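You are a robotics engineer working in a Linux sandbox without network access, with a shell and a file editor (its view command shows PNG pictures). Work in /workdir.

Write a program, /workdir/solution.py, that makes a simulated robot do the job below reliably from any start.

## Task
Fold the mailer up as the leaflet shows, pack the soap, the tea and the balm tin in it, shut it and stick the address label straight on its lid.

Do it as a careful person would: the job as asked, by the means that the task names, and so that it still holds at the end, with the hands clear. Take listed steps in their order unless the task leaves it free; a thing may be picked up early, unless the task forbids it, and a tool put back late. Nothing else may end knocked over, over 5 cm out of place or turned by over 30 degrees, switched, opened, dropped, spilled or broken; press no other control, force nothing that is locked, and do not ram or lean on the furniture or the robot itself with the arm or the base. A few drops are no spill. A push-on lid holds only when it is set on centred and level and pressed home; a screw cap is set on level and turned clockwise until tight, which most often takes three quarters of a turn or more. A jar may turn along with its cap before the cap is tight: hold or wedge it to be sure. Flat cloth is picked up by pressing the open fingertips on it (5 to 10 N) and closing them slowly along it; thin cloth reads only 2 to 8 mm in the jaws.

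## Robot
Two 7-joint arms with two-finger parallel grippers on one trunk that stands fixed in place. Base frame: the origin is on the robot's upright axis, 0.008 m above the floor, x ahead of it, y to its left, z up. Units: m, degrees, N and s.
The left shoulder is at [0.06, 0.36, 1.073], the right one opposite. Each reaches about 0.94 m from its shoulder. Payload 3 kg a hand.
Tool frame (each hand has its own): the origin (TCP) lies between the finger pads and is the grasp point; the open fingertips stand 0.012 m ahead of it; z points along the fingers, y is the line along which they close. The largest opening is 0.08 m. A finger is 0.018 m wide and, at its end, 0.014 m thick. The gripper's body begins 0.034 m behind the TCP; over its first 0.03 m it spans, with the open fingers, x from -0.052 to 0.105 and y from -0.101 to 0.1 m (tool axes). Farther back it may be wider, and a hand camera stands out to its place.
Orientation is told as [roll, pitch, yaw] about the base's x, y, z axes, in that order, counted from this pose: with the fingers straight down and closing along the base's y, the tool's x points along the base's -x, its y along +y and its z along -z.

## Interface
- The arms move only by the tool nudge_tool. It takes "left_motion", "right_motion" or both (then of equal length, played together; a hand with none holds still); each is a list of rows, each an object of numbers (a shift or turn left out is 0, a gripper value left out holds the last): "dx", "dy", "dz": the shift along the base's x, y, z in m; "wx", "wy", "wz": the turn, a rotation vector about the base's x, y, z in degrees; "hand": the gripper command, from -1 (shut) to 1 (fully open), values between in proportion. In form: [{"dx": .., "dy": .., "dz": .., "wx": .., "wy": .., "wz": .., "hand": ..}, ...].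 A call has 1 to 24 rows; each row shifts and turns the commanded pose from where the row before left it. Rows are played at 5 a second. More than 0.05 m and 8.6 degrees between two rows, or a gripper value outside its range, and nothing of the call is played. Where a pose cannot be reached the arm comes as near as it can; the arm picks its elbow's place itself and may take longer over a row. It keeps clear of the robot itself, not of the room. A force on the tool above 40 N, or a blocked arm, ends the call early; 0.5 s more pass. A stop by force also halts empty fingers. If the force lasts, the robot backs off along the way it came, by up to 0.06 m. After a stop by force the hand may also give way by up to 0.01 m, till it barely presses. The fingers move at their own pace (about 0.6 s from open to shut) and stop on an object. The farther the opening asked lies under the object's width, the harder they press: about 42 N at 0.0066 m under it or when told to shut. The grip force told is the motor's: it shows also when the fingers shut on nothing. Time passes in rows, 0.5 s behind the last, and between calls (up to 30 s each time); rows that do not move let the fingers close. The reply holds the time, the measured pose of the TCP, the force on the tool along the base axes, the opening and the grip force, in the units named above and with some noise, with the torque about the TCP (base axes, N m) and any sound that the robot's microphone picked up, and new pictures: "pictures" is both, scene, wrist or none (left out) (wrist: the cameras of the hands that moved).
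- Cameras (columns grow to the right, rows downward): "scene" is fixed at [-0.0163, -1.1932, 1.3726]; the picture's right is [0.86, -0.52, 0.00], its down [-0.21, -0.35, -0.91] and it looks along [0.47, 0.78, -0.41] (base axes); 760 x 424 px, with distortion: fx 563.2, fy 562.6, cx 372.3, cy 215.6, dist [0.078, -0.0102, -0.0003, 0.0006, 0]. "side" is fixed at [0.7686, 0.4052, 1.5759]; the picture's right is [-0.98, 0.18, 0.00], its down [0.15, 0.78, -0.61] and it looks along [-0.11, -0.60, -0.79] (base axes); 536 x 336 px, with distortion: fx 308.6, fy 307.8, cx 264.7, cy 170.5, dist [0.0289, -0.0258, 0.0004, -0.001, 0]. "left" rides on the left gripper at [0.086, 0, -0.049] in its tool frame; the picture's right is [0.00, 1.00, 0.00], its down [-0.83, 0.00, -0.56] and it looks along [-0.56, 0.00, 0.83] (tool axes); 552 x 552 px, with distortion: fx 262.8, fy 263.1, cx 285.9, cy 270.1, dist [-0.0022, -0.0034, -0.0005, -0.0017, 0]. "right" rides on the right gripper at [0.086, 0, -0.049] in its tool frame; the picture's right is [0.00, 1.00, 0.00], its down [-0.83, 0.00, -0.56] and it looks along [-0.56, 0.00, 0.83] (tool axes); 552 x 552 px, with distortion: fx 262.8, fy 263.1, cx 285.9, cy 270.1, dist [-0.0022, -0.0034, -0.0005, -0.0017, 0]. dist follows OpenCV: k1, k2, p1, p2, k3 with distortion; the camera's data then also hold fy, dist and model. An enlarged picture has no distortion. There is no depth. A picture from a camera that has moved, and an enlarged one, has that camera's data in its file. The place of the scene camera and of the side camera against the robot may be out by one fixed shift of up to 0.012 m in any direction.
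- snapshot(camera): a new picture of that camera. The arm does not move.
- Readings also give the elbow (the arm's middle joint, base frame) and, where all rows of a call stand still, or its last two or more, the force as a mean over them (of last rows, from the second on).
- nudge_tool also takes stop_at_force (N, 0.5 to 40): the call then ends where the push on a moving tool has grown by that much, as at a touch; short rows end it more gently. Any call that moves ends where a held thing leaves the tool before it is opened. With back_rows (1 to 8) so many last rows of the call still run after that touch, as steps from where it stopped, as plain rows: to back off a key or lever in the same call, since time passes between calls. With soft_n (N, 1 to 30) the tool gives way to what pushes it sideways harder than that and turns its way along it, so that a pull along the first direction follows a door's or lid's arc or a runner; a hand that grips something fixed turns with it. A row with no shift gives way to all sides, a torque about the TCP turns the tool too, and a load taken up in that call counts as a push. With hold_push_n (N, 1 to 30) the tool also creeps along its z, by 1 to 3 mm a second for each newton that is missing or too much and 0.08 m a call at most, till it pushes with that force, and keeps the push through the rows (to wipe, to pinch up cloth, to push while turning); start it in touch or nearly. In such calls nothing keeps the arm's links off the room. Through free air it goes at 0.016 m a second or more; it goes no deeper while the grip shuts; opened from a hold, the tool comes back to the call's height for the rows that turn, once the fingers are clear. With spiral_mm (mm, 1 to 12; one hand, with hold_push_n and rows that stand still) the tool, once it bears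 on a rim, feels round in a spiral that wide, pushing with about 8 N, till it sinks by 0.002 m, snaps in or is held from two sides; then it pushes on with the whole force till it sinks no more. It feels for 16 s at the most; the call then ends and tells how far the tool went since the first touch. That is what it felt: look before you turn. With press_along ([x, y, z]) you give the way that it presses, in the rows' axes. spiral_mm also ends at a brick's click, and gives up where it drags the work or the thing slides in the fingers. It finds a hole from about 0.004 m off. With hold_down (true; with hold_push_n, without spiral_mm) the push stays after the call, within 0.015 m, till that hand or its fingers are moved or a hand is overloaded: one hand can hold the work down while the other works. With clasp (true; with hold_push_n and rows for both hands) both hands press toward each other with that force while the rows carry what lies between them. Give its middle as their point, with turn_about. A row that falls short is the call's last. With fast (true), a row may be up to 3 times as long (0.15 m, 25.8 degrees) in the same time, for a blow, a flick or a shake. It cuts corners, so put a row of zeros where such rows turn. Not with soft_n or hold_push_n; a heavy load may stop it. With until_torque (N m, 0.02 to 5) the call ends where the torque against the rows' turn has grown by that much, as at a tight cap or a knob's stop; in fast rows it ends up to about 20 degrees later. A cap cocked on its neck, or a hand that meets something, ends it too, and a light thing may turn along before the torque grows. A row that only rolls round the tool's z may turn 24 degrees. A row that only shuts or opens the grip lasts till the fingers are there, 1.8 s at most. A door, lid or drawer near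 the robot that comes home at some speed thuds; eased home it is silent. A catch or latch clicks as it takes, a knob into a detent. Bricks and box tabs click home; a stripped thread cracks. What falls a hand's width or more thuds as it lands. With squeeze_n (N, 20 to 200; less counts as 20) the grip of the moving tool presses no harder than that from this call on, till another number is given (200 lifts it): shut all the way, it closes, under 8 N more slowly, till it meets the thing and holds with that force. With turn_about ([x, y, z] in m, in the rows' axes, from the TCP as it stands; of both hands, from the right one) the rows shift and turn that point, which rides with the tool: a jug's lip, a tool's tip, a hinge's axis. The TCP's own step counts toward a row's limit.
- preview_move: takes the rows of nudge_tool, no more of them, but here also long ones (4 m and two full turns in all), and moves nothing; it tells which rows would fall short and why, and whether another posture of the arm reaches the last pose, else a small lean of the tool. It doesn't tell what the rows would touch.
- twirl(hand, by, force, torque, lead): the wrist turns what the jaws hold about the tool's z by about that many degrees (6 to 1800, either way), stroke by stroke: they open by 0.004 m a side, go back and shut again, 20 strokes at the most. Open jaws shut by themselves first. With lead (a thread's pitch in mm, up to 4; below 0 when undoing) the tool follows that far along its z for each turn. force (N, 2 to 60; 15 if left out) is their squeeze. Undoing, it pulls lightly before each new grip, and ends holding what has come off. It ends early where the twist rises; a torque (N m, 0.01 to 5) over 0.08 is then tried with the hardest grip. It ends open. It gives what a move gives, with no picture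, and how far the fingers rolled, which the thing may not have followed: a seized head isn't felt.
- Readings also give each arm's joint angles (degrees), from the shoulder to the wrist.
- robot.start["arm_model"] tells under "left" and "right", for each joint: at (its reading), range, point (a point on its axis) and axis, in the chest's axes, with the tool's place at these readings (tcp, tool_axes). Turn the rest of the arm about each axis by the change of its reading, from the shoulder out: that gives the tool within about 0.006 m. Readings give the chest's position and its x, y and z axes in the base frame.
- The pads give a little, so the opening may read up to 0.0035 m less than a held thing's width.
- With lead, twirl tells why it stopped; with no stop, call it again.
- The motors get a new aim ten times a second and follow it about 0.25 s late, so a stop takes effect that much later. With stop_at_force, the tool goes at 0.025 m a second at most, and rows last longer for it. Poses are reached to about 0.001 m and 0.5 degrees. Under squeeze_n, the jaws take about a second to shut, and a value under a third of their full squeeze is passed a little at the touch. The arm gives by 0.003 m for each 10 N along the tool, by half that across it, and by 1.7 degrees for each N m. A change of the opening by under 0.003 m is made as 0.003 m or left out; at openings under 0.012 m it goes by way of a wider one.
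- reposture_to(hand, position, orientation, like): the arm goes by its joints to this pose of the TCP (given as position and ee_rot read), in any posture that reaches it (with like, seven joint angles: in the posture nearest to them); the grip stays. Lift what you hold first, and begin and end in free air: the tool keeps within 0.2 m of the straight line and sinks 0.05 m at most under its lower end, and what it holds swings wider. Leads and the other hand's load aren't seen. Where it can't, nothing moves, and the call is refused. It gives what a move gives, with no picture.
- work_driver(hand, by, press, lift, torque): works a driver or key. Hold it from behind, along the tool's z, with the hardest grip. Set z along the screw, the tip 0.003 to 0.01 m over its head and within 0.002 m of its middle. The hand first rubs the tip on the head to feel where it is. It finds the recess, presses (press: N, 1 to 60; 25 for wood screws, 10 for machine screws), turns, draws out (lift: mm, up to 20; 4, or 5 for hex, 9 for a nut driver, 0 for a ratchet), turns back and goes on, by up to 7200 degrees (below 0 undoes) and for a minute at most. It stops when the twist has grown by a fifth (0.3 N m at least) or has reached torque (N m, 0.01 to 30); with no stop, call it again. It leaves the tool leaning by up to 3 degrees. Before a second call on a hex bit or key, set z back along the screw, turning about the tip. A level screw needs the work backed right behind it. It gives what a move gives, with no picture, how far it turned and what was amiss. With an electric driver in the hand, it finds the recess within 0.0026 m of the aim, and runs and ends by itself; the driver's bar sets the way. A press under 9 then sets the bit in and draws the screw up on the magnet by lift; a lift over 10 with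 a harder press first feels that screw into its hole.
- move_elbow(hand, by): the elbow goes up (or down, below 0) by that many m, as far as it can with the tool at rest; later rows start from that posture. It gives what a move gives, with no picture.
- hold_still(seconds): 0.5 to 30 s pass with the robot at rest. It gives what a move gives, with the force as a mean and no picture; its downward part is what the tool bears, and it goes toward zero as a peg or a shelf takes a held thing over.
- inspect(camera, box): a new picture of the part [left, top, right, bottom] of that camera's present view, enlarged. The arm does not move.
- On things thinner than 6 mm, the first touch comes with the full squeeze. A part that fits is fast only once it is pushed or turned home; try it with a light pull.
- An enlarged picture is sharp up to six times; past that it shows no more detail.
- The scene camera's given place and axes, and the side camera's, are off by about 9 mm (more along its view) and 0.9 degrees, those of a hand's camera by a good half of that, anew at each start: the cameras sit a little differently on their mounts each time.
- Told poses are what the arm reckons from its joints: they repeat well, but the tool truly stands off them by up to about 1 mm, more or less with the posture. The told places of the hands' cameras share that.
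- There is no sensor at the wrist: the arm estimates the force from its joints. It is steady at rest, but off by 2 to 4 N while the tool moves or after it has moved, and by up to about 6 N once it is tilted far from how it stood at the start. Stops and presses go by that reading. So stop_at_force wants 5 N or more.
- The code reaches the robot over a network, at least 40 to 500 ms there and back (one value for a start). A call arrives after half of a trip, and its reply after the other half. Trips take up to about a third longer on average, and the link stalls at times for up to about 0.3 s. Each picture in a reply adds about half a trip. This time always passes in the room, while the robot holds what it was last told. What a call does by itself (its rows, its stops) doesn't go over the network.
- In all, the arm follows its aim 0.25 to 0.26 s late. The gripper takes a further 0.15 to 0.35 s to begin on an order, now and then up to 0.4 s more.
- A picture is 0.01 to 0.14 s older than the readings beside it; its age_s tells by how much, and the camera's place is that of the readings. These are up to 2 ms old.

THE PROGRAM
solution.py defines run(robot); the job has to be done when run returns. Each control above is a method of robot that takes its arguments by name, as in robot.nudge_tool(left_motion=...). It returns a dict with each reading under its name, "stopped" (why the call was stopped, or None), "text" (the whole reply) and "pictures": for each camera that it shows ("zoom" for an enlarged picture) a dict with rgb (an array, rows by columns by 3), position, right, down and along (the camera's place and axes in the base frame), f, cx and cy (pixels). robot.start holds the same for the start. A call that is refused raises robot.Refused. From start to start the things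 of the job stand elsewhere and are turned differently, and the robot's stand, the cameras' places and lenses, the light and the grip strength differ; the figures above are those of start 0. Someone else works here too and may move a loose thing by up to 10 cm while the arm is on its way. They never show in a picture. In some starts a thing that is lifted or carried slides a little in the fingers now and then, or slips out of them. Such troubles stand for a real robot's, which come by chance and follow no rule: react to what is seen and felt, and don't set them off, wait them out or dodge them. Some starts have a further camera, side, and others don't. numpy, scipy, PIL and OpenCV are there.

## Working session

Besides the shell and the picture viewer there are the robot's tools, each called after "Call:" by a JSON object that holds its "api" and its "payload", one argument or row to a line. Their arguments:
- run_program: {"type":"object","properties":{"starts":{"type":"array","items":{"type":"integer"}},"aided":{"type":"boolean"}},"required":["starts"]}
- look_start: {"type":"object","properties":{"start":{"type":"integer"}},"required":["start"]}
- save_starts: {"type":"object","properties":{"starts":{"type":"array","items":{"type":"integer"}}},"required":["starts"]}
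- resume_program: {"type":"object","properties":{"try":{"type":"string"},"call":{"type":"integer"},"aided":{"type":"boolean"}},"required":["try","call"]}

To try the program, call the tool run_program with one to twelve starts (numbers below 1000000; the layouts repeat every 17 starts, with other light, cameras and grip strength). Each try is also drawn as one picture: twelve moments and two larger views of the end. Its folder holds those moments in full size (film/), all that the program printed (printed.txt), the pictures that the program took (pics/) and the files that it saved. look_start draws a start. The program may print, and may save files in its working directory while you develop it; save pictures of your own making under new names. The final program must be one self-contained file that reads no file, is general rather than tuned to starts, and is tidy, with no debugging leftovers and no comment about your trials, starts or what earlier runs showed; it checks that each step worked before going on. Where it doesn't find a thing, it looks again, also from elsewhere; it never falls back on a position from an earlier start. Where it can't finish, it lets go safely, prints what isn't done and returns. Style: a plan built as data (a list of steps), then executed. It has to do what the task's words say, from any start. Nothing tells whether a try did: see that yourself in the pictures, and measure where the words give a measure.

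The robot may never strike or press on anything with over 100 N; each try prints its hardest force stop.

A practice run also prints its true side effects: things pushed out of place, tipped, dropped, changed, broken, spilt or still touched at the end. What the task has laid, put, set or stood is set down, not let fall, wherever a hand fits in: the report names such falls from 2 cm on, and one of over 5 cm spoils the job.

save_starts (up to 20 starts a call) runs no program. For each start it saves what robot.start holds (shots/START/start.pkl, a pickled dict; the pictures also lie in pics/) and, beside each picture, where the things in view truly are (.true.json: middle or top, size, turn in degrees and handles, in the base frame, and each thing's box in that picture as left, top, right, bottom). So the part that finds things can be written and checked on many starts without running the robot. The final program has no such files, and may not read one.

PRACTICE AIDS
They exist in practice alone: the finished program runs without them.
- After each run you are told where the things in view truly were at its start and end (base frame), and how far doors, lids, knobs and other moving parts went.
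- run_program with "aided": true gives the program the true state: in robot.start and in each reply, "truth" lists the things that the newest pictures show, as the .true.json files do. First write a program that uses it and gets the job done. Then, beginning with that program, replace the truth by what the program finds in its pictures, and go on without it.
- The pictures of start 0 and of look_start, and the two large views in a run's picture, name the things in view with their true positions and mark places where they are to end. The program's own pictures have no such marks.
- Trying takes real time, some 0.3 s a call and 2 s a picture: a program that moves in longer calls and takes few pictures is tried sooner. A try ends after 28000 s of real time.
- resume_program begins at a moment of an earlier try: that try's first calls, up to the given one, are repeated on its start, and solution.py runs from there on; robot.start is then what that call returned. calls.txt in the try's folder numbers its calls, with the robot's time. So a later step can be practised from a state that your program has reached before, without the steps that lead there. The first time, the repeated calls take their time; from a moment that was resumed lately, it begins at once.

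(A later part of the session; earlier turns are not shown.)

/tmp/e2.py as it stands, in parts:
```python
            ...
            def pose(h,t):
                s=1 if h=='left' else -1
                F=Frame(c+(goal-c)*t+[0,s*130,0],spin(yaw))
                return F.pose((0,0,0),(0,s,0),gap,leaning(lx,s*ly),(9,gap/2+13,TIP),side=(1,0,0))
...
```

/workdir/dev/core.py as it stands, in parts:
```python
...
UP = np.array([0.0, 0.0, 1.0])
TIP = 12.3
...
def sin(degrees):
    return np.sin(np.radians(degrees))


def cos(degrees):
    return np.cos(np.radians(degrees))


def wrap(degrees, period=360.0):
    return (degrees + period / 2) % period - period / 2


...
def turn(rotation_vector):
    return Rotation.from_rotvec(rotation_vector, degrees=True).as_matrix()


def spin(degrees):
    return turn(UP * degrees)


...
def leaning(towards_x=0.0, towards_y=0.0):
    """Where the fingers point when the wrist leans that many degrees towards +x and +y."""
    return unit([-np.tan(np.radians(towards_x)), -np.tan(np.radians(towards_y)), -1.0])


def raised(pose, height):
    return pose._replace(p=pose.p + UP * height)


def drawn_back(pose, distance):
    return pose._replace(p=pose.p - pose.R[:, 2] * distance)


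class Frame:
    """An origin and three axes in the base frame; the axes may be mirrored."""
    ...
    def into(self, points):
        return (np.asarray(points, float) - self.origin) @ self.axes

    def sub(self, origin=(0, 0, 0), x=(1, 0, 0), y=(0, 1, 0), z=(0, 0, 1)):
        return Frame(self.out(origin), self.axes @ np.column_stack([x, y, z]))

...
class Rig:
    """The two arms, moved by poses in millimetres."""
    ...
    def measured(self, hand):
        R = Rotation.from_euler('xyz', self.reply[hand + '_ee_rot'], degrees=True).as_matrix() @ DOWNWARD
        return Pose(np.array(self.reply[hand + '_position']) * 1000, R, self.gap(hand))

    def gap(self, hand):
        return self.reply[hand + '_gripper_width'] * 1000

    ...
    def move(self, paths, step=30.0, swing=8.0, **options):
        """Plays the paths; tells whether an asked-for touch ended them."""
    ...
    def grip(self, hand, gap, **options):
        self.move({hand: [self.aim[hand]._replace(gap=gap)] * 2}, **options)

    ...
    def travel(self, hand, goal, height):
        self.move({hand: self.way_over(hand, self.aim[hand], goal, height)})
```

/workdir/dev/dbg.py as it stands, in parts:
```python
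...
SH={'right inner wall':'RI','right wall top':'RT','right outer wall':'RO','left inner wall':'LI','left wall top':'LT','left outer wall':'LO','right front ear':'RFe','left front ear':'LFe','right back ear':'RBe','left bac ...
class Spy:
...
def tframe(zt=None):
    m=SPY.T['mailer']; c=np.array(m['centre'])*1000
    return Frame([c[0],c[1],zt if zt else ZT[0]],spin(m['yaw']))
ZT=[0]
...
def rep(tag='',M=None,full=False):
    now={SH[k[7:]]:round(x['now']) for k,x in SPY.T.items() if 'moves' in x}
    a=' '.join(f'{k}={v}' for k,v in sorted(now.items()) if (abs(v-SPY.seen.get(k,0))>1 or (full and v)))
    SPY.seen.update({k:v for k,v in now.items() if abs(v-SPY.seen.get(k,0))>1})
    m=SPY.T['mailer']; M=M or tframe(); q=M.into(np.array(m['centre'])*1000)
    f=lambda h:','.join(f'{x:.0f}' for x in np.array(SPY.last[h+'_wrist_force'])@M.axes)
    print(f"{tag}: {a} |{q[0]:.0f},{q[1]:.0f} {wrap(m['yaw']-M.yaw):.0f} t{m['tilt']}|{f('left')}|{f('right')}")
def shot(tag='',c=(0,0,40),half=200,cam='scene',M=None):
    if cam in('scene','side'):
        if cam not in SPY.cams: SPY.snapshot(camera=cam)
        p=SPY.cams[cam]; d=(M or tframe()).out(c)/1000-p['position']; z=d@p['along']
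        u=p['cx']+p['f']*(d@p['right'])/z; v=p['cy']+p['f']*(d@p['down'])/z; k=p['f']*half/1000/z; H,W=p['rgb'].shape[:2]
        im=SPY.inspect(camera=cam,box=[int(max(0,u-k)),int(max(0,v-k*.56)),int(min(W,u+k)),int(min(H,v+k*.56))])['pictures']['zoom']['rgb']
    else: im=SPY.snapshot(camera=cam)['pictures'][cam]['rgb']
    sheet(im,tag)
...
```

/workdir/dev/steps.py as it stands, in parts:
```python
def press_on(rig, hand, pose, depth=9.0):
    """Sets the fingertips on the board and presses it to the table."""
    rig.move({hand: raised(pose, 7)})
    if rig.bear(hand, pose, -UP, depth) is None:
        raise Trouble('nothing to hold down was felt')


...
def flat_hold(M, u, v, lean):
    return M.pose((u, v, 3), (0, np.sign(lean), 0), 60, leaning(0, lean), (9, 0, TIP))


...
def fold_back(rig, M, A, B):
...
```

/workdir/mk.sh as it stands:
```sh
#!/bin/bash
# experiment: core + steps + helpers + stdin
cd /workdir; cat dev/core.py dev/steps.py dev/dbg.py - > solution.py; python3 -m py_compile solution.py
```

```bash
cd /workdir && cat dev/steps.py && cat dev/dbg.py && cat exp.py
```

```text
def press_on(rig, hand, pose, depth=9.0):
    """Sets the fingertips on the board and presses it to the table."""
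    rig.move({hand: raised(pose, 7)})
    if rig.bear(hand, pose, -UP, depth) is None:
        raise Trouble('nothing to hold down was felt')


def prise_up(rig, hand, edge, reach, top, camera=(0, -1, 0), gap=60, bite=5.5):
    """Lifts a flat flap by the friction of one pad on its cut edge; `edge` has x pointing away from the flap."""
    def pad(out, height, lean):
        return edge.pose((out, 0, height), camera, gap, leaning(lean), (0, gap / 2, TIP), side=(1, 0, 0))

    start = pad(8, 0, 3.5)
    rig.travel(hand, raised(start, 8), edge.origin[2] + 130)
    floor = -rig.bear(hand, start, -UP, 2.5) - 0.5
    met = rig.bear(hand, pad(0, floor, 3.5), -edge.axes[:, 0], bite - 1)
    rep(f'in {floor:.1f} {met}')
    heights = np.linspace(0, 1, 9)[1:] ** 1.4 * top
    rig.move({hand: [pad(np.sqrt((reach - bite - met) ** 2 - height ** 2) - reach, floor + height, min(25, 3.5 + 0.4 * height))
                     for height in heights]})
    rep(f'up')
    rig.move({hand: [pad(np.sqrt((reach - bite) ** 2 - height ** 2) - reach, floor + height, min(25, 3.5 + 0.4 * height))
                     for height in heights[:2:-1]] + [pad(10, top * 0.3, 15)]})
    rep('off')


def flat_hold(M, u, v, lean):
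    return M.pose((u, v, 3), (0, np.sign(lean), 0), 60, leaning(0, lean), (9, 0, TIP))


def fold_front(rig, M, A, B):
    zt = M.origin[2]
    rig.travel(A, raised(flat_hold(M, 0, 75, 25), 30), zt + 150)
    press_on(rig, A, flat_hold(M, 0, 75, 25), 10)
    prise_up(rig, B, M.sub((22, -106.6, 0), (0, -1, 0), (1, 0, 0)), 155, 90)
    H = M.sub((0, -52.5, 1.5), (0, -1, 0), (1, 0, 0))

    def tip(out, height):
        return H.pose((out, 22, height), (1, 0, 0), 50, leaning(29), (-8.5, 0, TIP))

    def push(angle):
        return tip(42 * cos(angle) + 1.5 * sin(angle), max(9.5, 42 * sin(angle) - 1.5 * cos(angle)))

    rig.travel(B, tip(75, 12), zt + 100)
    rig.move({B: tip(48, 9.5)})
    rig.move({A: [raised(rig.aim[A], 35), raised(flat_hold(M, -22, 10, 25), 25)]}, step=10)
    press_on(rig, A, flat_hold(M, -22, 10, 25), 10)
    rig.move({B: [push(angle) for angle in [*range(15, 76, 10), *range(65, 14, -10)]]})
    rep('F1')
    rig.move({A: [raised(rig.aim[A], 25), raised(flat_hold(M, -22, 28, 28), 15)]}, step=10)
    press_on(rig, A, flat_hold(M, -22, 28, 28), 10)
    rig.move({B: [push(angle) for angle in range(20, 151, 10)]})
    rep('F2')
    rig.move({B: [push(angle) for angle in range(140, 49, -10)]})
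    rig.move({hand: raised(rig.aim[hand], 120) for hand in HANDS})
    rep('F')


HALF_OUTLINE = [(0, -96), (12, -106.6), (99, -106.6), (122, -103.5), (147.3, -89), (147.3, -53.5), (216.7, -46), (216.7, 46),
                (147.3, 53.5), (147.3, 89), (122, 103.5), (92.3, 107.3), (121, 128), (137, 153), (137, 185), (86.5, 204),
                (86.5, 236), (80, 251), (65, 257)]
OUTLINE = np.float32(HALF_OUTLINE + [(-u, v) for u, v in HALF_OUTLINE[:0:-1]])


def drag_blank(rig, look, spot, yaw, edge):
    """Slides the flat blank under two fingertips till its middle lies on the spot."""
    for _ in range(12):
        M = look()
        middle = M.out((0, 50, 3))
        shift, angle = np.append(spot - middle[:2], 0), wrap(yaw - M.yaw)
        print('drag', shift, angle)
        if np.linalg.norm(shift) < 12 and abs(angle) < 5:
            return
        sweep = np.clip(angle * 1.3, -70, 70)
        paths = {}
        for hand, side in zip(HANDS, (1, -1)):
            way = spin(-sweep / 2) @ (0, side, 0)
            radius = max(r for r in range(50, 150, 5) if r == 50 or (
                cv2.pointPolygonTest(OUTLINE, tuple(M.into(middle + way * r)[:2]), True) > 24 and (middle + way * r)[0] > edge + 20))
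            paths[hand] = [Frame(middle + shift * 1.1 * part, spin(sweep * (part - 0.5))).pose(
                (0, side * radius, -3), (0, side, 0), 16, leaning(-10, side * 10), (9, 21, TIP), (-1, 0, 0)) for part in np.linspace(0, 1, 9)]
        rig.move({hand: rig.way_over(hand, rig.aim[hand], raised(path[0], 15), M.origin[2] + 70) for hand, path in paths.items()})
        rig.move({hand: path[0] for hand, path in paths.items()}, step=4)
        rig.move(paths, step=12)
        rig.move({hand: raised(path[-1], 30) for hand, path in paths.items()}, step=10)


def fold_back(rig, M, A, B):
    zt = M.origin[2]
    H = M.sub((0, 52.5, 1.5), (0, 1, 0), (1, 0, 0))

    def pad(angle, out=0):
        return H.pose((203 * cos(angle) + out, 0, 204 * sin(angle)), (0, -1, 0), 40, leaning(30), (0, 20, 0), side=(1, 0, 0))

    def tip(out, height):
        lean = np.interp(out, (-35, 0, 40, 110, 170), (29, 44, 40, 29, 15))
        return H.pose((out, 22, height), (1, 0, 0), 50, leaning(lean), (-8.5, 0, TIP))

    def push(angle):
        return tip(44 * cos(angle) + 1.5 * sin(angle), 44 * sin(angle) - 1.5 * cos(angle))

    rig.travel(A, pad(5.5, 25), zt + 150)
    hold = flat_hold(M, -22, -28, -27)
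    rig.travel(B, drawn_back(hold, 10), zt + 150)
    press_on(rig, B, hold, 9)
    rep('held', M)
    rig.move({A: [pad(angle) for angle in [5.5, *range(10, 95, 7)]]})
    rep(80, M)
    rig.move({A: [pad(angle) for angle in range(87, 20, -7)] + [pad(20, 70)]}, step=15)
    rep('rest', M)
    rig.move({A: rig.way_over(A, rig.aim[A], tip(235, 5), zt + 70)})
    for out, h in ((150, 5), (80, 15), (40, 35)):
        rig.move({A: tip(out, h)}, step=15)
        rep(out, M)
    for a in (90, 110, 130, 140, 150):
        rig.move({A: [push(a-5), push(a)]}, step=8)
        rep(a, M)
    shot(154, M=M, half=350, c=(0, 0, 100), cam='side')
    rig.move({A: [push(angle) for angle in range(140, 89, -10)] + [tip(40, 35), tip(150, 30)]}, step=15)
    rep('rest', M)
    rig.move({B: [raised(hold, 5), drawn_back(hold, 100)]}, step=15)

# ---------------------------------------------------------------- development helpers
np.set_printoptions(precision=1, suppress=True, linewidth=200)
SH={'right inner wall':'RI','right wall top':'RT','right outer wall':'RO','left inner wall':'LI','left wall top':'LT','left outer wall':'LO','right front ear':'RFe','left front ear':'LFe','right back ear':'RBe','left back ear':'LBe','front wall':'F','back wall':'B','lid':'Lid','tuck flap':'Tk','left lid wing':'LW','right lid wing':'RW'}
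class Spy:
    def __init__(s,robot):
        s.r=robot; s.start=robot.start; s.Refused=robot.Refused; s.T={}; s.n=0; s.shots=[]; s.seen={}; s.cams={}; s.note(robot.start); s.last=robot.start
        global SPY; SPY=s
    def note(s,r):
        for t in r.get('truth') or []: s.T[t['name']]=t
        for k,v in (r.get('pictures') or {}).items(): s.cams[k]=v
    def __getattr__(s,name):
        def f(**k):
            r=getattr(s.r,name)(**k); s.n+=1; s.note(r)
            if 'left_position' in r: s.last=r
            if name=='nudge_tool':
                ex=[l for l in r['text'].split('\n') if not l.startswith(('left_','right_','time_s','chest')) and 'joints allow' not in l and 'stops so far' not in l and not('stop_at_force' in k and 'stopped in row' in l and 'limit at 40' not in l)]
                if ex: print(f'  >>{s.n}',' | '.join(ex)[:130])
            return r
        return f
def tframe(zt=None):
    m=SPY.T['mailer']; c=np.array(m['centre'])*1000
    return Frame([c[0],c[1],zt if zt else ZT[0]],spin(m['yaw']))
ZT=[0]
def tzt():
    m=SPY.T['mailer']; ZT[0]=(m['foot_top_z'][0]+m['centre'][2]-.0015)*500; return ZT[0]
def rep(tag='',M=None,full=False):
    now={SH[k[7:]]:round(x['now']) for k,x in SPY.T.items() if 'moves' in x}
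    a=' '.join(f'{k}={v}' for k,v in sorted(now.items()) if (abs(v-SPY.seen.get(k,0))>1 or (full and v)))
    SPY.seen.update({k:v for k,v in now.items() if abs(v-SPY.seen.get(k,0))>1})
    m=SPY.T['mailer']; M=M or tframe(); q=M.into(np.array(m['centre'])*1000)
    f=lambda h:','.join(f'{x:.0f}' for x in np.array(SPY.last[h+'_wrist_force'])@M.axes)
    print(f"{tag}: {a} |{q[0]:.0f},{q[1]:.0f} {wrap(m['yaw']-M.yaw):.0f} t{m['tilt']}|{f('left')}|{f('right')}")
def shot(tag='',c=(0,0,40),half=200,cam='scene',M=None):
    if cam in('scene','side'):
        if cam not in SPY.cams: SPY.snapshot(camera=cam)
        p=SPY.cams[cam]; d=(M or tframe()).out(c)/1000-p['position']; z=d@p['along']
        u=p['cx']+p['f']*(d@p['right'])/z; v=p['cy']+p['f']*(d@p['down'])/z; k=p['f']*half/1000/z; H,W=p['rgb'].shape[:2]
        im=SPY.inspect(camera=cam,box=[int(max(0,u-k)),int(max(0,v-k*.56)),int(min(W,u+k)),int(min(H,v+k*.56))])['pictures']['zoom']['rgb']
    else: im=SPY.snapshot(camera=cam)['pictures'][cam]['rgb']
    sheet(im,tag)
def sheet(im,tag=''):
    k=min(440/im.shape[1],250/im.shape[0]); im=cv2.resize(np.ascontiguousarray(im),None,fx=k,fy=k,interpolation=cv2.INTER_AREA)
    o=np.zeros((250,440,3),np.uint8); o[:im.shape[0],:im.shape[1]]=im[:250,:440]
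    cv2.putText(o,str(tag),(3,14),0,.5,(255,255,0),1); SPY.shots.append(o)
    S=SPY.shots+[o*0]*(-len(SPY.shots)%3)
    cv2.imwrite('sheet.png',np.vstack([np.hstack(S[i:i+3]) for i in range(0,len(S),3)])[...,::-1])cat: exp.py: No such file or directory
```

```bash
cd /workdir && tail -20 solution.py; ls runs | tail -5; ls pics | head; ls shots/0 shots/0/pics; cat shots/0/pics/*scene.true.json | head -c 3000
```

```text
    m=SPY.T['mailer']; M=M or tframe(); q=M.into(np.array(m['centre'])*1000)
    f=lambda h:','.join(f'{x:.0f}' for x in np.array(SPY.last[h+'_wrist_force'])@M.axes)
    print(f"{tag}: {a} |{q[0]:.0f},{q[1]:.0f} {wrap(m['yaw']-M.yaw):.0f} t{m['tilt']}|{f('left')}|{f('right')}")
def shot(tag='',c=(0,0,40),half=200,cam='scene',M=None):
    if cam in('scene','side'):
        if cam not in SPY.cams: SPY.snapshot(camera=cam)
        p=SPY.cams[cam]; d=(M or tframe()).out(c)/1000-p['position']; z=d@p['along']
        u=p['cx']+p['f']*(d@p['right'])/z; v=p['cy']+p['f']*(d@p['down'])/z; k=p['f']*half/1000/z; H,W=p['rgb'].shape[:2]
        im=SPY.inspect(camera=cam,box=[int(max(0,u-k)),int(max(0,v-k*.56)),int(min(W,u+k)),int(min(H,v+k*.56))])['pictures']['zoom']['rgb']
    else: im=SPY.snapshot(camera=cam)['pictures'][cam]['rgb']
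    sheet(im,tag)
def sheet(im,tag=''):
    k=min(440/im.shape[1],250/im.shape[0]); im=cv2.resize(np.ascontiguousarray(im),None,fx=k,fy=k,interpolation=cv2.INTER_AREA)
    o=np.zeros((250,440,3),np.uint8); o[:im.shape[0],:im.shape[1]]=im[:250,:440]
    cv2.putText(o,str(tag),(3,14),0,.5,(255,255,0),1); SPY.shots.append(o)
    S=SPY.shots+[o*0]*(-len(SPY.shots)%3)
    cv2.imwrite('sheet.png',np.vstack([np.hstack(S[i:i+3]) for i in range(0,len(S),3)])[...,::-1])
def run(robot):
    rig=Rig(Spy(robot)); ZT[0]=731.6
    M=tframe(); fold_back(rig,M,'left','right'); rep('end',M,True); print(SPY.n); shot('end',M=M,half=350,c=(0,0,100),cam='side')
033_start15
034_start15
035_start15
036_start15
037_start15
shots/0:
pics
start.pkl

shots/0/pics:
000_left.json
000_left.png
000_left.true.json
000_right.json
000_right.png
000_right.true.json
000_scene.json
000_scene.png
000_scene.true.json
000_side.json
000_side.png
000_side.true.json
{"time_s": 0.0, "things": [{"name": "mailer", "centre": [0.637, -0.127, 0.734], "size": [0.206, 0.105, 0.003], "yaw": -126.0, "tilt": 0, "foot_top_z": [0.732, 0.735], "box": [350, 221, 399, 259]}, {"name": "soap", "centre": [0.547, 0.117, 0.743], "size": [0.076, 0.05, 0.022], "yaw": 62.0, "tilt": 0, "foot_top_z": [0.732, 0.754], "box": [292, 202, 312, 219]}, {"name": "mailer inside", "top": [0.641, -0.129, 0.735], "size": [0.162, 0.078], "yaw": -126.0}, {"name": "tea", "centre": [0.832, 0.137, 0.743], "size": [0.042, 0.075, 0.022], "yaw": -127.0, "tilt": 0, "foot_top_z": [0.732, 0.754], "box": [372, 182, 398, 195]}, {"name": "balm tin", "centre": [0.717, -0.559, 0.743], "size": [0.048, 0.048, 0.021], "yaw": 5.0, "tilt": 0, "foot_top_z": [0.732, 0.753], "box": [514, 300, 540, 321]}, {"name": "address label", "centre": [0.9, -0.338, 0.807], "size": [0.06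, 0.085, 0.0], "yaw": -98.0, "tilt": 0, "foot_top_z": [0.807, 0.808], "box": [496, 212, 541, 228]}, {"name": "mailer right inner wall", "centre": [0.526, -0.283, 0.734], "handles": [[0.514, -0.299, 0.734]], "moves": "turns", "axis": [-0.81, 0.58, 0.0], "pivot": [0.541, -0.261, 0.734], "now": 0.0, "shut_open": [90.0, 0.0], "box": [347, 271, 393, 287]}, {"name": "mailer right wall top", "centre": [0.543, -0.259, 0.734], "moves": "turns", "axis": [-0.81, 0.58, 0.0], "pivot": [0.545, -0.256, 0.734], "now": 0.0, "shut_open": [90.0, 0.0], "box": [349, 270, 393, 273]}, {"name": "mailer right outer wall", "centre": [0.561, -0.234, 0.734], "moves": "turns", "axis": [-0.81, 0.58, 0.0], "pivot": [0.577, -0.211, 0.734], "now": -0.0, "shut_open": [90.0, 0.0], "box": [347, 258, 396, 272]}, {"name": "mailer right front ear", "centre": [0.502, -0.181, 0.734], "handles": [[0.495, -0.198, 0.734]], "moves": "turns", "axis": [-0.81, 0.58, 0.0], "pivot": [0.514, -0.161, 0.734], "now": -0.0, "shut_open": [90.0, 0.0], "box": [328, 257, 350, 269]}, {"name": "mailer left front ear", "centre": [0.645, 0.019, 0.734], "handles": [[0.658, 0.031, 0.734]], "moves": "turns", "axis": [0.81, -0.58, 0.0], "pivot": [0.63, 0.001, 0.734], "now": -0.0, "shut_open": [90.0, 0.0], "box": [340, 214, 359, 221]}, {"name": "mailer right back ear", "centre": [0.63, -0.273, 0.734], "handles": [[0.617, -0.285, 0.734]], "moves": "turns", "axis": [-0.81, 0.58, 0.0], "pivot": [0.645, -0.255, 0.734], "now": 0.0, "shut_open": [90.0, 0.0], "box": [397, 259, 418, 271]}, {"name": "mailer left inner wall", "centre": [0.749, 0.029, 0.734], "handles": [[0.76, 0.045, 0.734]], "moves": "turns", "axis": [0.81, -0.58, 0.0], "pivot": [0.733, 0.007, 0.734], "now": 0.0, "shut_open": [90.0, 0.0], "box": [363, 204, 398, 212]}, {"name": "mailer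 left wall top", "centre": [0.731, 0.005, 0.734], "moves": "turns", "axis": [0.81, -0.58, 0.0], "pivot": [0.729, 0.002, 0.734], "now": 0.0, "shut_open": [90.0, 0.0], "box": [363, 212, 398, 214]}, {"name": "mailer left outer wall", "centre": [0.714, -0.02, 0.734], "moves": "turns", "axis": [0.81, -0.58, 0.0], "pivot": [0.697, -0.
```

View /workdir/start0/pics/000_scene.png

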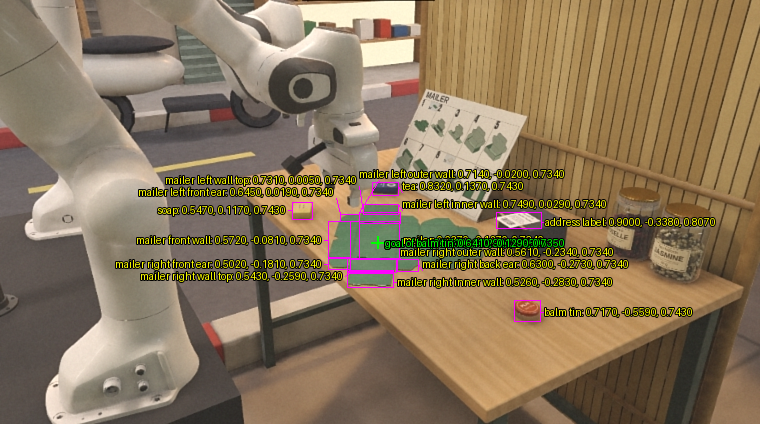

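```bash
cd /workdir && python3 - <<'E'
s=open('dev/steps.py').read()
i=s.index('def fold_back')
s=s[:i]+'''def fold_back(rig, M, A, B):
    zt = M.origin[2]
    H = M.sub((0, 52.5, 1.5), (0, 1, 0), (1, 0, 0))

    def push(angle, reach, lean, behind=0.0):
        point = (reach * cos(angle) + 1.5 * sin(angle), 0, reach * sin(angle) - 1.5 * cos(angle))
        return H.pose(point, (1, 0, 0), 50, leaning(lean), (-8.5, 0, TIP - behind))

    rig.travel(A, push(6, 230, 30, 14), zt + 150)
    hold = flat_hold(M, 0, -28, -27)
    rig.travel(B, drawn_back(hold, 10), zt + 150)
    press_on(rig, B, hold, 10)
    rep('held', M)
    rig.move({A: [push(angle, 204, np.interp(angle, (10, 40), (30, 46)), 14) for angle in [6, *range(10, 45, 7)]]})
    rep(40, M)
    rig.move({A: [push(angle, 190, 46) for angle in range(50, 100, 7)]})
    rep(99, M)
    rig.move({A: push(99, 62, 44)}, step=15)
    rep('down', M)
    for a in (110, 120, 130, 140, 150, 155):
        rig.move({A: [push(b, np.interp(b, (100, 130), (62, 46)), np.interp(b, (100, 150), (44, 25))) for b in (a - 5, a)]}, step=8)
        rep(a, M)
    shot(154, M=M, half=350, c=(0, 0, 100), cam='side')
    rig.move({A: [push(b, 46, np.interp(b, (80, 100, 150), (50, 44, 25))) for b in range(140, 79, -10)] + [push(35, 110, 40)]}, step=15)
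    rep('rest', M)
    rig.move({B: [raised(hold, 5), drawn_back(hold, 100)]}, step=15)
'''
open('dev/steps.py','w').write(s)
E
./mk.sh <<'E'
def run(robot):
    rig=Rig(Spy(robot)); ZT[0]=731.6
    M=tframe(); fold_back(rig,M,'left','right'); rep('end',M,True); print(SPY.n); shot('end',M=M,half=350,c=(0,0,100),cam='side')
E
```

```text
(no output)
```

Call:
{"api": "resume_program", "payload": {
  "try": "035_start15",
  "call": 31,
  "aided": true
}}

```text
start 15: the program ran to its end; ended at 95 s after 18 calls; force stops 0; side effects: none; picture: runs/038_start15/film.png
truly, at the start (base frame, m): mailer middle [0.647, -0.155, 0.733], turned -1.0 degrees; soap middle [0.563, 0.153, 0.743], turned -77.0 degrees; mailer inside top [0.648, -0.151, 0.735], turned -1.0 degrees; tea middle [0.764, 0.209, 0.743], turned -60.0 degrees; balm tin middle [0.639, -0.331, 0.742], turned 17.0 degrees; address label middle [0.814, -0.453, 0.807], turned -118.0 degrees; mailer left front ear middle [0.524, -0.232, 0.733], turned to -0.0 degrees (shut 90.0, open 0.0); mailer left inner wall middle [0.455, -0.153, 0.733], turned to -0.0 degrees (shut 90.0, open 0.0); mailer left wall top middle [0.486, -0.153, 0.733], turned to -0.0 degrees (shut 90.0, open 0.0); mailer left outer wall middle [0.516, -0.153, 0.733], turned to -0.0 degrees (shut 90.0, open 0.0); mailer left lid wing middle [0.538, 0.005, 0.733], turned to 0.0 degrees (shut 90.0, open 0.0); mailer left back ear middle [0.526, -0.075, 0.733], turned to 0.0 degrees (shut 90.0, open 0.0); mailer front wall middle [0.646, -0.235, 0.733], turned to -0.0 degrees (shut 90.0, open 0.0); mailer tuck flap middle [0.651, 0.078, 0.733], turned to -0.0 degrees (shut 90.0, open 0.0); mailer lid middle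 [0.65, 0.003, 0.733], turned to -0.0 degrees (shut 90.0, open 0.0); mailer back wall middle [0.649, -0.075, 0.733], turned to -0.0 degrees (shut 90.0, open 0.0)
truly, at the end (base frame, m): mailer middle [0.608, 0.024, 0.733], turned 0.0 degrees; soap middle [0.495, 0.296, 0.743], turned -45.0 degrees; mailer inside top [0.608, 0.028, 0.735], turned 0.0 degrees; tea middle [0.772, 0.238, 0.743], turned -84.0 degrees; balm tin middle [0.639, -0.331, 0.742], turned 17.0 degrees; address label middle [0.814, -0.453, 0.807], turned -118.0 degrees; mailer lid middle [0.608, 0.12, 0.829], turned to -17.8 degrees (shut 90.0, open 0.0); mailer front wall middle [0.609, -0.038, 0.759], turned to 69.6 degrees (shut 90.0, open 0.0); mailer tuck flap middle [0.608, 0.16, 0.891], turned to 1.4 degrees (shut 90.0, open 0.0); mailer back wall middle [0.608, 0.084, 0.76], turned to 74.4 degrees (shut 90.0, open 0.0); mailer right lid wing middle [0.72, 0.121, 0.829], turned to 0.1 degrees (shut 90.0, open 0.0); mailer left lid wing middle [0.496, 0.12, 0.829], turned to 0.1 degrees (shut 90.0, open 0.0); mailer left front ear middle [0.486, -0.038, 0.758], turned to -0.9 degrees (shut 90.0, open 0.0); mailer right front ear middle [0.731, -0.037, 0.758], turned to -0.9 degrees (shut 90.0, open 0.0); mailer right back ear middle [0.731, 0.086, 0.758], turned to -5.0 degrees (shut 90.0, open 0.0); mailer left back ear middle [0.485, 0.085, 0.758], turned to -5.0 degrees (shut 90.0, open 0.0)
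truly, parts that move: mailer left front ear turns from 90 (shut) to 0 (open) degrees: -0 at the start, -0.9 to -0 on the way, -0.9 at the end; mailer left inner wall turns from 90 (shut) to 0 (open) degrees: -0 at the start, -0 to -0 on the way, -0 at the end; mailer left wall top turns from 90 (shut) to 0 (open) degrees: -0 at the start, -0 to -0 on the way, -0 at the end; mailer left outer wall turns from 90 (shut) to 0 (open) degrees: -0 at the start, -0 to 0.1 on the way, 0 at the end; mailer left lid wing turns from 90 (shut) to 0 (open) degrees: 0 at the start, 0 to 0.1 on the way, 0.1 at the end; mailer left back ear turns from 90 (shut) to 0 (open) degrees: 0 at the start, -18.3 to 0.2 on the way, -5 at the end; mailer front wall turns from 90 (shut) to 0 (open) degrees: -0 at the start, -0 to 70.1 on the way, 69.6 at the end; mailer tuck flap turns from 90 (shut) to 0 (open) degrees: -0 at the start, -0 to 2.9 on the way, 1.4 at the end
held: B=10 F=70 |0,-1 0 t0|2,1,2|-5,-4,22
40: B=30 Lid=10 Tk=2 |0,-1 0 t0|2,3,0|-4,-3,21
99: B=91 |0,-1 0 t0|2,3,2|-4,-3,22
down: B=98 Lid=3 |0,-1 0 t0|3,4,3|-5,-3,22
110: B=109 |0,-1 0 t0|2,6,4|-4,-2,22
120: B=120 Lid=1 |0,-1 0 t0|1,4,8|-4,-3,22
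130: B=126 Lid=-9 |0,-1 0 t0|2,8,11|-4,-3,21
140: B=132 Lid=-22 |0,-1 0 t0|-2,11,19|-3,-3,20
150: B=139 LBe=-8 Lid=-37 RBe=-8 |0,-1 0 t0|-2,12,22|-4,-5,21
155: B=143 LBe=-16 Lid=-44 RBe=-16 |0,-1 0 t0|-2,13,23|-4,-3,20
rest: B=74 LBe=-18 Lid=-18 RBe=-5 |0,-1 0 t0|-0,1,2|-4,-3,22
end: B=74 F=70 LBe=-5 LFe=-1 Lid=-18 RBe=-5 RFe=-1 Tk=1 |0,-1 0 t0|0,1,3|0,2,-0
17
```

View /workdir/runs/038_start15/sheet.png

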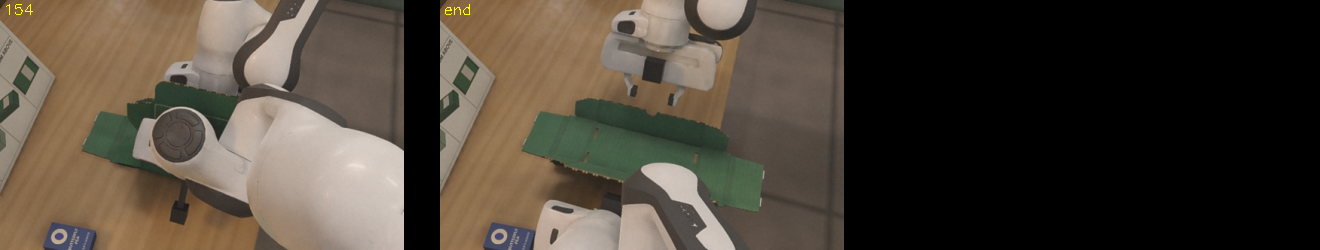

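```bash
cd /workdir && tail -4 runs/038_start15/calls.txt | cut -c1-200; head -3 runs/038_start15/calls.txt | cut -c1-200; ls runs/038_start15 runs/038_start15/film
```

```text
46 87.9 s inspect
47 92.0 s nudge_tool
48 94.5 s nudge_tool
49 94.7 s inspect
1 4.0 s nudge_tool
2 5.5 s nudge_tool
3 11.0 s nudge_tool
runs/038_start15:
calls.txt
film
film.png
pics
printed.txt
sheet.png
solution.py

runs/038_start15/film:
00_63s.png
01_69s.png
02_69s.png
03_74s.png
04_74s.png
05_81s.png
06_81s.png
07_86s.png
08_86s.png
09_92s.png
10_92s.png
11_95s.png
```

```bash
cd /workdir && cat >> dev/steps.py <<'E'


SIDE = {'left': -1, 'right': 1}


def wall_hold(M, side, angle, gap, u=55, lean=22):
    along = np.array([0, -cos(angle), sin(angle)])
    return M.pose((side * u, -52.5, 1.5) + along * 36, (side, 0, 0), gap, -along * cos(lean) - (side * sin(lean), 0, 0), (0, 0, 0))


def take_wall(rig, M, hand, angle=72):
    side = SIDE[hand]
    rig.travel(hand, raised(wall_hold(M, side, angle, 40), 45), M.origin[2] + 130)
    rig.move({hand: wall_hold(M, side, angle, 40)}, step=15)
    rig.grip(hand, 0)
    print('gap', rig.gap(hand), rig.reply[hand + '_finger_force'])


def brace_wall(rig, M, hand, angle=90):
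    rig.move({hand: raised(wall_hold(M, SIDE[hand], angle, 0), -6)}, step=3, swing=4)


def leave_wall(rig, M, hand, angle=75):
    side = SIDE[hand]
    rig.move({hand: wall_hold(M, side, angle, 0)}, step=3, swing=4)
    rig.grip(hand, 40)
    rig.move({hand: raised(rig.aim[hand], 70)})


def fold_ear(rig, M, hand, end, wall):
    E = M.sub((SIDE[hand] * 100, end * 52.5, 1.5), (SIDE[hand], 0, 0), (0, end, 0))

    def push(angle, off=0.0):
        height = np.interp(angle, (0, 90), (42, 24))
        point = (32 * cos(angle) + (1.5 + off) * sin(angle), height * cos(wall) / sin(wall) - 32 * sin(angle) + (10.5 + off) * np.clip(3 * cos(angle), -1, 1), 24)
        return E.pose(point, (0, -end, 0), 76, leaning(6, -12 * (end > 0)), (0, -52, TIP), (1, 0, 0))

    rig.travel(hand, push(0, 14), M.origin[2] + 75)
    rep('at ear', M)
    rig.move({hand: [push(angle) for angle in range(0, 181, 15)]})
    rep('in', M)
    rig.move({hand: [push(angle) for angle in range(165, 59, -15)]})
    rep('rest', M)
E
./mk.sh <<'E'
def run(robot):
    rig=Rig(Spy(robot)); ZT[0]=731.6
    M=tframe()
    rig.move({'left':rig.aim['left']._replace(p=rig.aim['left'].p+(0,110,0))})
    N=Frame([600,0,ZT[0]],spin(-90))
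    rig.travel('left',N.pose((-300,-50,200),(0,-1,0),76),ZT[0]+200)
    take_wall(rig,M,'right',70); rep('taken',M)
    rig.move({'right':[wall_hold(Frame(M.origin+(N.origin-M.origin)*t,spin(M.yaw+wrap(N.yaw-M.yaw)*t)),1,70,0) for t in np.linspace(0,1,13)[1:]]})
    rep('turned',N)
    M=N
    brace_wall(rig,M,'right'); rep('braced',M)
    fold_ear(rig,M,'left',-1,90); shot('fe',M=M,cam='side')
    fold_ear(rig,M,'left',1,74); shot('be',M=M,cam='side')
    rig.travel('left',N.pose((-250,-50,130),(0,-1,0),76),ZT[0]+80)
    leave_wall(rig,M,'right')
    rig.travel('right',N.pose((250,-50,130),(0,-1,0),76),ZT[0]+130)
    rep('left',M); M=tframe()
    take_wall(rig,M,'left'); brace_wall(rig,M,'left'); rep('braced',M)
    fold_ear(rig,M,'right',-1,90); shot('fe',M=M)
    fold_ear(rig,M,'right',1,74); shot('be',M=M)
    rig.travel('right',N.pose((250,-50,130),(0,-1,0),76),ZT[0]+80)
    rep('end',M,True); print(SPY.n); shot('end',M=M,half=250,c=(0,0,60))
E
```

```text
(no output)
```

Call:
{"api": "resume_program", "payload": {
  "try": "038_start15",
  "call": 48,
  "aided": true
}}

```text
start 15: the program crashed; ended at 127 s after 14 calls; force stops 1, the hardest at 44 N; side effects: order box front is still touched; order box left back ear is still touched; picture: runs/039_start15/film.png
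truly, at the start (base frame, m): mailer middle [0.647, -0.155, 0.733], turned -1.0 degrees; soap middle [0.563, 0.153, 0.743], turned -77.0 degrees; mailer inside top [0.648, -0.151, 0.735], turned -1.0 degrees; tea middle [0.764, 0.209, 0.743], turned -60.0 degrees; balm tin middle [0.639, -0.331, 0.742], turned 17.0 degrees; address label middle [0.814, -0.453, 0.807], turned -118.0 degrees; mailer left front ear middle [0.524, -0.232, 0.733], turned to -0.0 degrees (shut 90.0, open 0.0); mailer left inner wall middle [0.455, -0.153, 0.733], turned to -0.0 degrees (shut 90.0, open 0.0); mailer left wall top middle [0.486, -0.153, 0.733], turned to -0.0 degrees (shut 90.0, open 0.0); mailer left outer wall middle [0.516, -0.153, 0.733], turned to -0.0 degrees (shut 90.0, open 0.0); mailer left lid wing middle [0.538, 0.005, 0.733], turned to 0.0 degrees (shut 90.0, open 0.0); mailer left back ear middle [0.526, -0.075, 0.733], turned to 0.0 degrees (shut 90.0, open 0.0); mailer front wall middle [0.646, -0.235, 0.733], turned to -0.0 degrees (shut 90.0, open 0.0); mailer tuck flap middle [0.651, 0.078, 0.733], turned to -0.0 degrees (shut 90.0, open 0.0); mailer lid middle [0.65, 0.003, 0.733], turned to -0.0 degrees (shut 90.0, open 0.0); mailer back wall middle [0.649, -0.075, 0.733], turned to -0.0 degrees (shut 90.0, open 0.0)
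truly, at the end (base frame, m): mailer middle [0.6, -0.009, 0.734], turned -89.0 degrees; soap middle [0.495, 0.296, 0.743], turned -45.0 degrees; mailer inside top [0.604, -0.009, 0.736], turned -89.0 degrees; tea middle [0.772, 0.238, 0.743], turned -84.0 degrees; balm tin middle [0.639, -0.331, 0.742], turned 17.0 degrees; address label middle [0.814, -0.453, 0.807], turned -118.0 degrees; mailer left wall top middle [0.599, 0.153, 0.734], turned to 1.0 degrees (shut 90.0, open 0.0); mailer left inner wall middle [0.598, 0.184, 0.734], turned to 0.6 degrees (shut 90.0, open 0.0); mailer front wall middle [0.548, -0.009, 0.761], turned to 90.1 degrees (shut 90.0, open 0.0); mailer left back ear middle [0.632, 0.106, 0.76], turned to 51.7 degrees (shut 90.0, open 0.0); mailer left outer wall middle [0.599, 0.122, 0.735], turned to -1.8 degrees (shut 90.0, open 0.0); mailer right front ear middle [0.548, -0.132, 0.759], turned to -0.9 degrees (shut 90.0, open 0.0); mailer left front ear middle [0.57, 0.091, 0.761], turned to 89.6 degrees (shut 90.0, open 0.0); mailer right outer wall middle [0.601, -0.14, 0.733], turned to 0.9 degrees (shut 90.0, open 0.0); mailer left lid wing middle [0.663, 0.103, 0.84], turned to -1.4 degrees (shut 90.0, open 0.0); mailer back wall middle [0.651, -0.008, 0.762], turned to 93.1 degrees (shut 90.0, open 0.0)
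truly, parts that move: mailer left front ear turns from 90 (shut) to 0 (open) degrees: -0 at the start, -0.9 to 172 on the way, 89.6 at the end; mailer left inner wall turns from 90 (shut) to 0 (open) degrees: -0 at the start, -0 to 0.6 on the way, 0.6 at the end; mailer left wall top turns from 90 (shut) to 0 (open) degrees: -0 at the start, -0 to 1 on the way, 1 at the end; mailer left outer wall turns from 90 (shut) to 0 (open) degrees: -0 at the start, -1.8 to 0.1 on the way, -1.8 at the end; mailer left lid wing turns from 90 (shut) to 0 (open) degrees: 0 at the start, -1.5 to 0.1 on the way, -1.4 at the end; mailer left back ear turns from 90 (shut) to 0 (open) degrees: 0 at the start, -18.3 to 54.4 on the way, 51.7 at the end; mailer front wall turns from 90 (shut) to 0 (open) degrees: -0 at the start, -0 to 90.3 on the way, 90.1 at the end; mailer tuck flap turns from 90 (shut) to 0 (open) degrees: -0 at the start, -0 to 2.9 on the way, 1.4 at the end
gap 2.9 21.2
taken: B=74 F=70 LBe=-5 Lid=-18 RBe=-5 |0,0 0 t0|2,0,-0|1,-1,0
turned: B=69 |0,1 0 t0|0,1,1|0,1,3
braced: F=90 |-1,2 0 t0|0,2,0|-0,-5,14
at ear:  |-1,2 0 t0|-2,0,2|-1,-5,14
in: LFe=172 |-2,-1 2 t0|-4,7,1|1,-6,14
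rest: LFe=90 |-1,0 1 t0|2,3,1|1,-4,13
at ear: B=63 LW=-2 |-1,1 1 t0|-1,3,5|1,-4,13
  >>14 stopped in row 9 (left hand): the force on the tool passed its limit at 44 N (the readings are from after the stop); the commanded
Traceback (most recent call last):
  File "solution.py", line 410, in run
    fold_ear(rig,M,'left',1,74); shot('be',M=M,cam='side')
    ~~~~~~~~^^^^^^^^^^^^^^^^^^^
  File "solution.py", line 347, in fold_ear
    rig.move({hand: [push(angle) for angle in range(0, 181, 15)]})
    ~~~~~~~~^^^^^^^^^^^^^^^^^^^^^^^^^^^^^^^^^^^^^^^^^^^^^^^^^^^^^^
  File "solution.py", line 151, in move
    raise Trouble(self.reply['stopped'])
<run_path>.Trouble: stopped in row 9 (left hand): the force on the tool passed its limit at 44 N (the readings are from after the stop); the commanded pose is now the measured one
```

View /workdir/runs/039_start15/film.png

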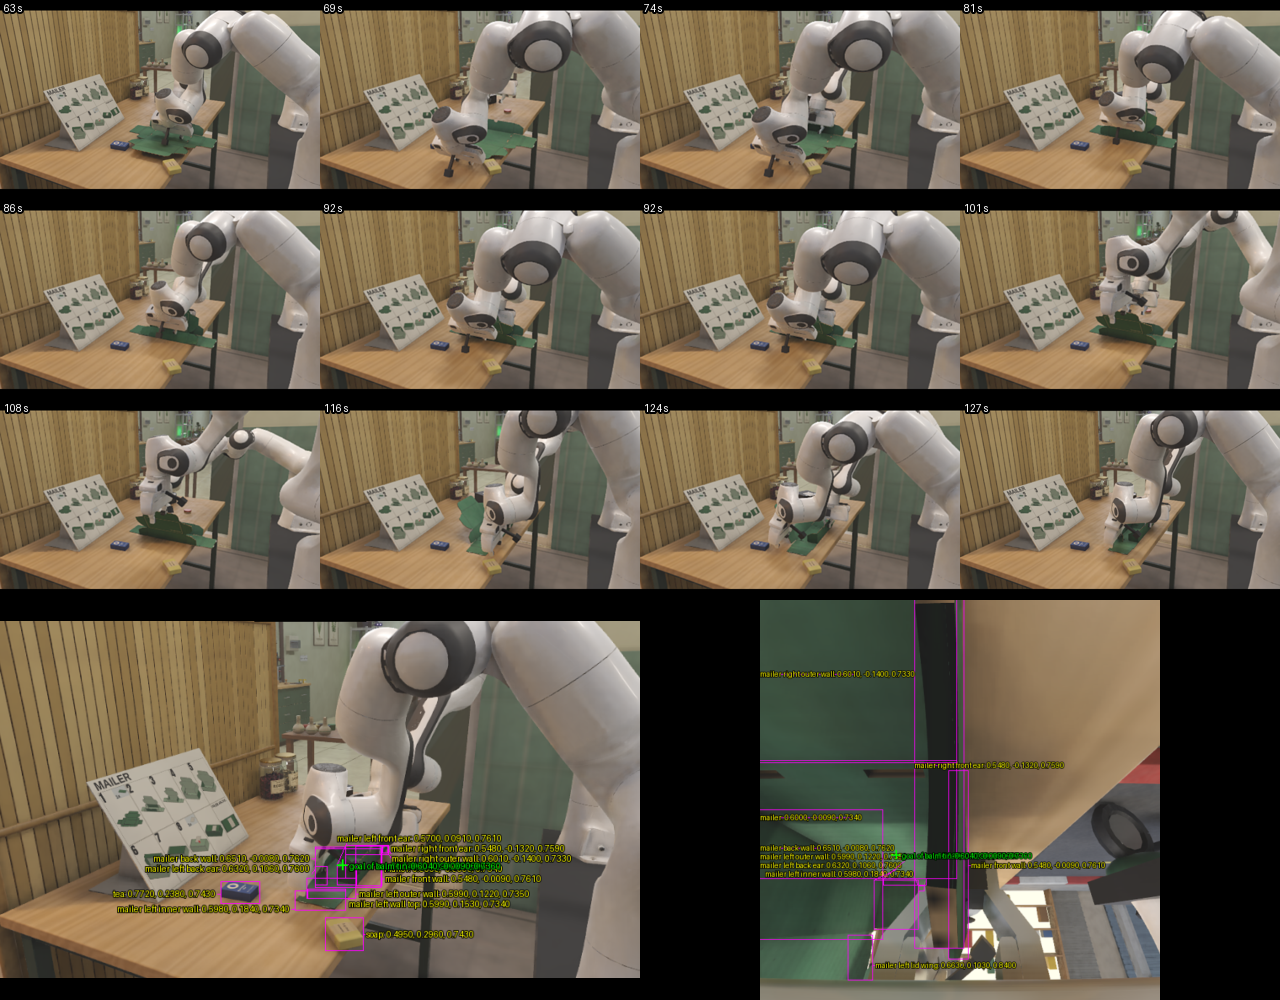

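```bash
cd /workdir && cat >> dev/dbg.py <<'E'
PANELS={ # name: (parent, hinge point, outward direction, polygon in flat uv)
 'base':(None,None,None,[(-103.3,-52.5),(103.3,-52.5),(103.3,52.5),(-103.3,52.5)]),
 'F':('base',(0,-52.5),(0,-1),[(-100,-52.5),(100,-52.5),(100,-106.6),(-100,-106.6)]),
 'B':('base',(0,52.5),(0,1),[(-100,52.5),(100,52.5),(100,107.3),(-100,107.3)]),
 'Lid':('B',(0,107.3),(0,1),[(-92.3,107.3),(92.3,107.3),(92.3,209.1),(-92.3,209.1)]),
 'Tk':('Lid',(0,209.1),(0,1),[(-86.5,209.1),(86.5,209.1),(86.5,236),(80,251),(65,257),(-65,257),(-80,251),(-86.5,236)])}
for _n,_s in(('L',-1),('R',1)):
    _m=lambda P:[(_s*u,v) for u,v in P]
    PANELS[_n+'Fe']=('F',(_s*100,0),(_s,0),_m([(100,-55),(147.3,-59),(147.3,-89),(122,-103.5),(100,-103.5)]))
    PANELS[_n+'Be']=('B',(_s*100,0),(_s,0),_m([(100,55),(147.3,59),(147.3,89),(122,103.5),(100,103.5)]))
    PANELS[_n+'O']=('base',(_s*103.3,0),(_s,0),_m([(103.3,-53.5),(158.3,-53.5),(158.3,53.5),(103.3,53.5)]))
    PANELS[_n+'T']=(_n+'O',(_s*158.3,0),(_s,0),_m([(158.3,-50),(165.1,-50),(165.1,50),(158.3,50)]))
    PANELS[_n+'I']=(_n+'T',(_s*165.1,0),(_s,0),_m([(165.1,-49),(216.7,-46),(216.7,46),(165.1,49)]))
    PANELS[_n+'W']=('Lid',(_s*92.3,0),(_s,0),_m([(92.3,109),(106,114),(121,128),(137,153),(137,185),(92.3,202)]))
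def panel_frames(ang):
    T={'base':(np.eye(3),np.array([0,0,1.5]))}
    for n,(par,h,d,P) in PANELS.items():
        if par:
            R=turn(np.cross([*d,0],UP)*ang.get(n,0)); h=np.array([*h,0.]); R0,t0=T[par]; T[n]=(R0@R,t0+R0@(h-R@h))
    return T
def hand_cloud(gap):
    def prism(z0,z1,b0,b1,st=4):
        out=[]
        n=max(2,int(abs(z1-z0)/st)+1)
        for i,t in enumerate(np.linspace(0,1,n)):
            b=np.array(b0)*(1-t)+np.array(b1)*t
            X,Y=np.meshgrid(np.linspace(b[0],b[1],max(2,int(abs(b[1]-b[0])/st)+1)),np.linspace(b[2],b[3],max(2,int(abs(b[3]-b[2])/st)+1)))
            k=np.ones(X.shape,bool)
            if 0<i<n-1: k[1:-1,1:-1]=False
            out.append(np.c_[X[k],Y[k],np.full(k.sum(),z0+(z1-z0)*t)])
        return np.vstack(out)
    g=gap/2; a=np.radians(np.arange(0,360,8))
    return {'f+':prism(12.3,-34,(-9,9,g,g+14),(-10.5,10.5,g,g+26),2),'f-':prism(12.3,-34,(-9,9,-g,-g-14),(-10.5,10.5,-g,-g-26),2),
      'body':np.vstack([prism(-34,-70,(-18,18,-101,101),(-30,30,-101,101),5),prism(-70,-100,(-30,30,-101,101),(-30,30,-101,95),5)]),'dark':prism(-40,-95,(-54,-32,-20,20),(-54,-32,-20,20)),'cam':prism(-48,-85,(72,108,-18,18),(72,108,-18,18)),
      'wrist':np.vstack([np.c_[45*np.cos(a),45*np.sin(a),a*0+z] for z in range(-100,-260,-8)]+[prism(-120,-160,(-30,30,-97,0),(-30,30,-97,0),6)])}
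def near(pose,M,ang=None,lim=3.5):
    if ang is None: ang={SH[k[7:]]:x['now'] for k,x in SPY.T.items() if 'moves' in x}
    out=[]
    for part,C in hand_cloud(pose.gap).items():
        Q=M.into(pose.p+C@pose.R.T)
        if Q[:,2].min()<lim: out.append(f'{part}/table {Q[:,2].min():.0f}')
        for n,(R,t) in panel_frames(ang).items():
            q=(Q-t)@R; P=np.array(PANELS[n][3],float); E=np.roll(P,-1,0)-P; N=np.c_[E[:,1],-E[:,0]]; N/=np.linalg.norm(N,axis=1)[:,None]
            if ((P.mean(0)-P)*N).sum(1).max()>0: N=-N
            d=np.maximum((q[:,:2]@N.T-(P*N).sum(1)).max(1),np.abs(q[:,2])-1.5); i=d.argmin()
            if d[i]<lim: out.append(f'{part}/{n} {d[i]:.0f}'+(f'x{(d<0).sum()}' if (d<0).sum()>3 else ''))
    return ' '.join(out)
def apart(p1,p2):
    from scipy.spatial import cKDTree
    A,B=[{k:p.p+C@p.R.T for k,C in hand_cloud(p.gap).items()} for p in(p1,p2)]
    return min((round(cKDTree(b).query(a)[0].min()),k,l) for k,a in A.items() for l,b in B.items())
def stepwise(rig,hand,poses,M,tags=None,**k):
    for i,p in enumerate(poses):
        try: rig.move({hand:p},**k)
        finally: rep(f'{tags[i] if tags is not None else i} '+near(rig.measured(hand),tframe(),lim=2),M)
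E
python3 - <<'E'
s=open('/workdir/dev/steps.py').read()
s=s.replace("    rig.move({hand: [push(angle) for angle in range(0, 181, 15)]})\n","    stepwise(rig, hand, [push(angle) for angle in range(0, 181, 15)], M, range(0, 181, 15))\n")
open('/workdir/dev/steps.py','w').write(s)
E
./mk.sh <<'E'
def run(robot):
    rig=Rig(Spy(robot)); ZT[0]=731.6
    M=Frame([600,0,ZT[0]],spin(-90))
    fold_ear(rig,M,'left',1,74); shot('be',M=M,cam='side')
E
sed -n 56,63p runs/039_start15/calls.txt
```

```text
56 115.7 s nudge_tool
57 119.0 s nudge_tool
58 121.2 s nudge_tool
59 121.4 s snapshot
60 121.7 s inspect
61 124.2 s nudge_tool
62 126.7 s nudge_tool
```

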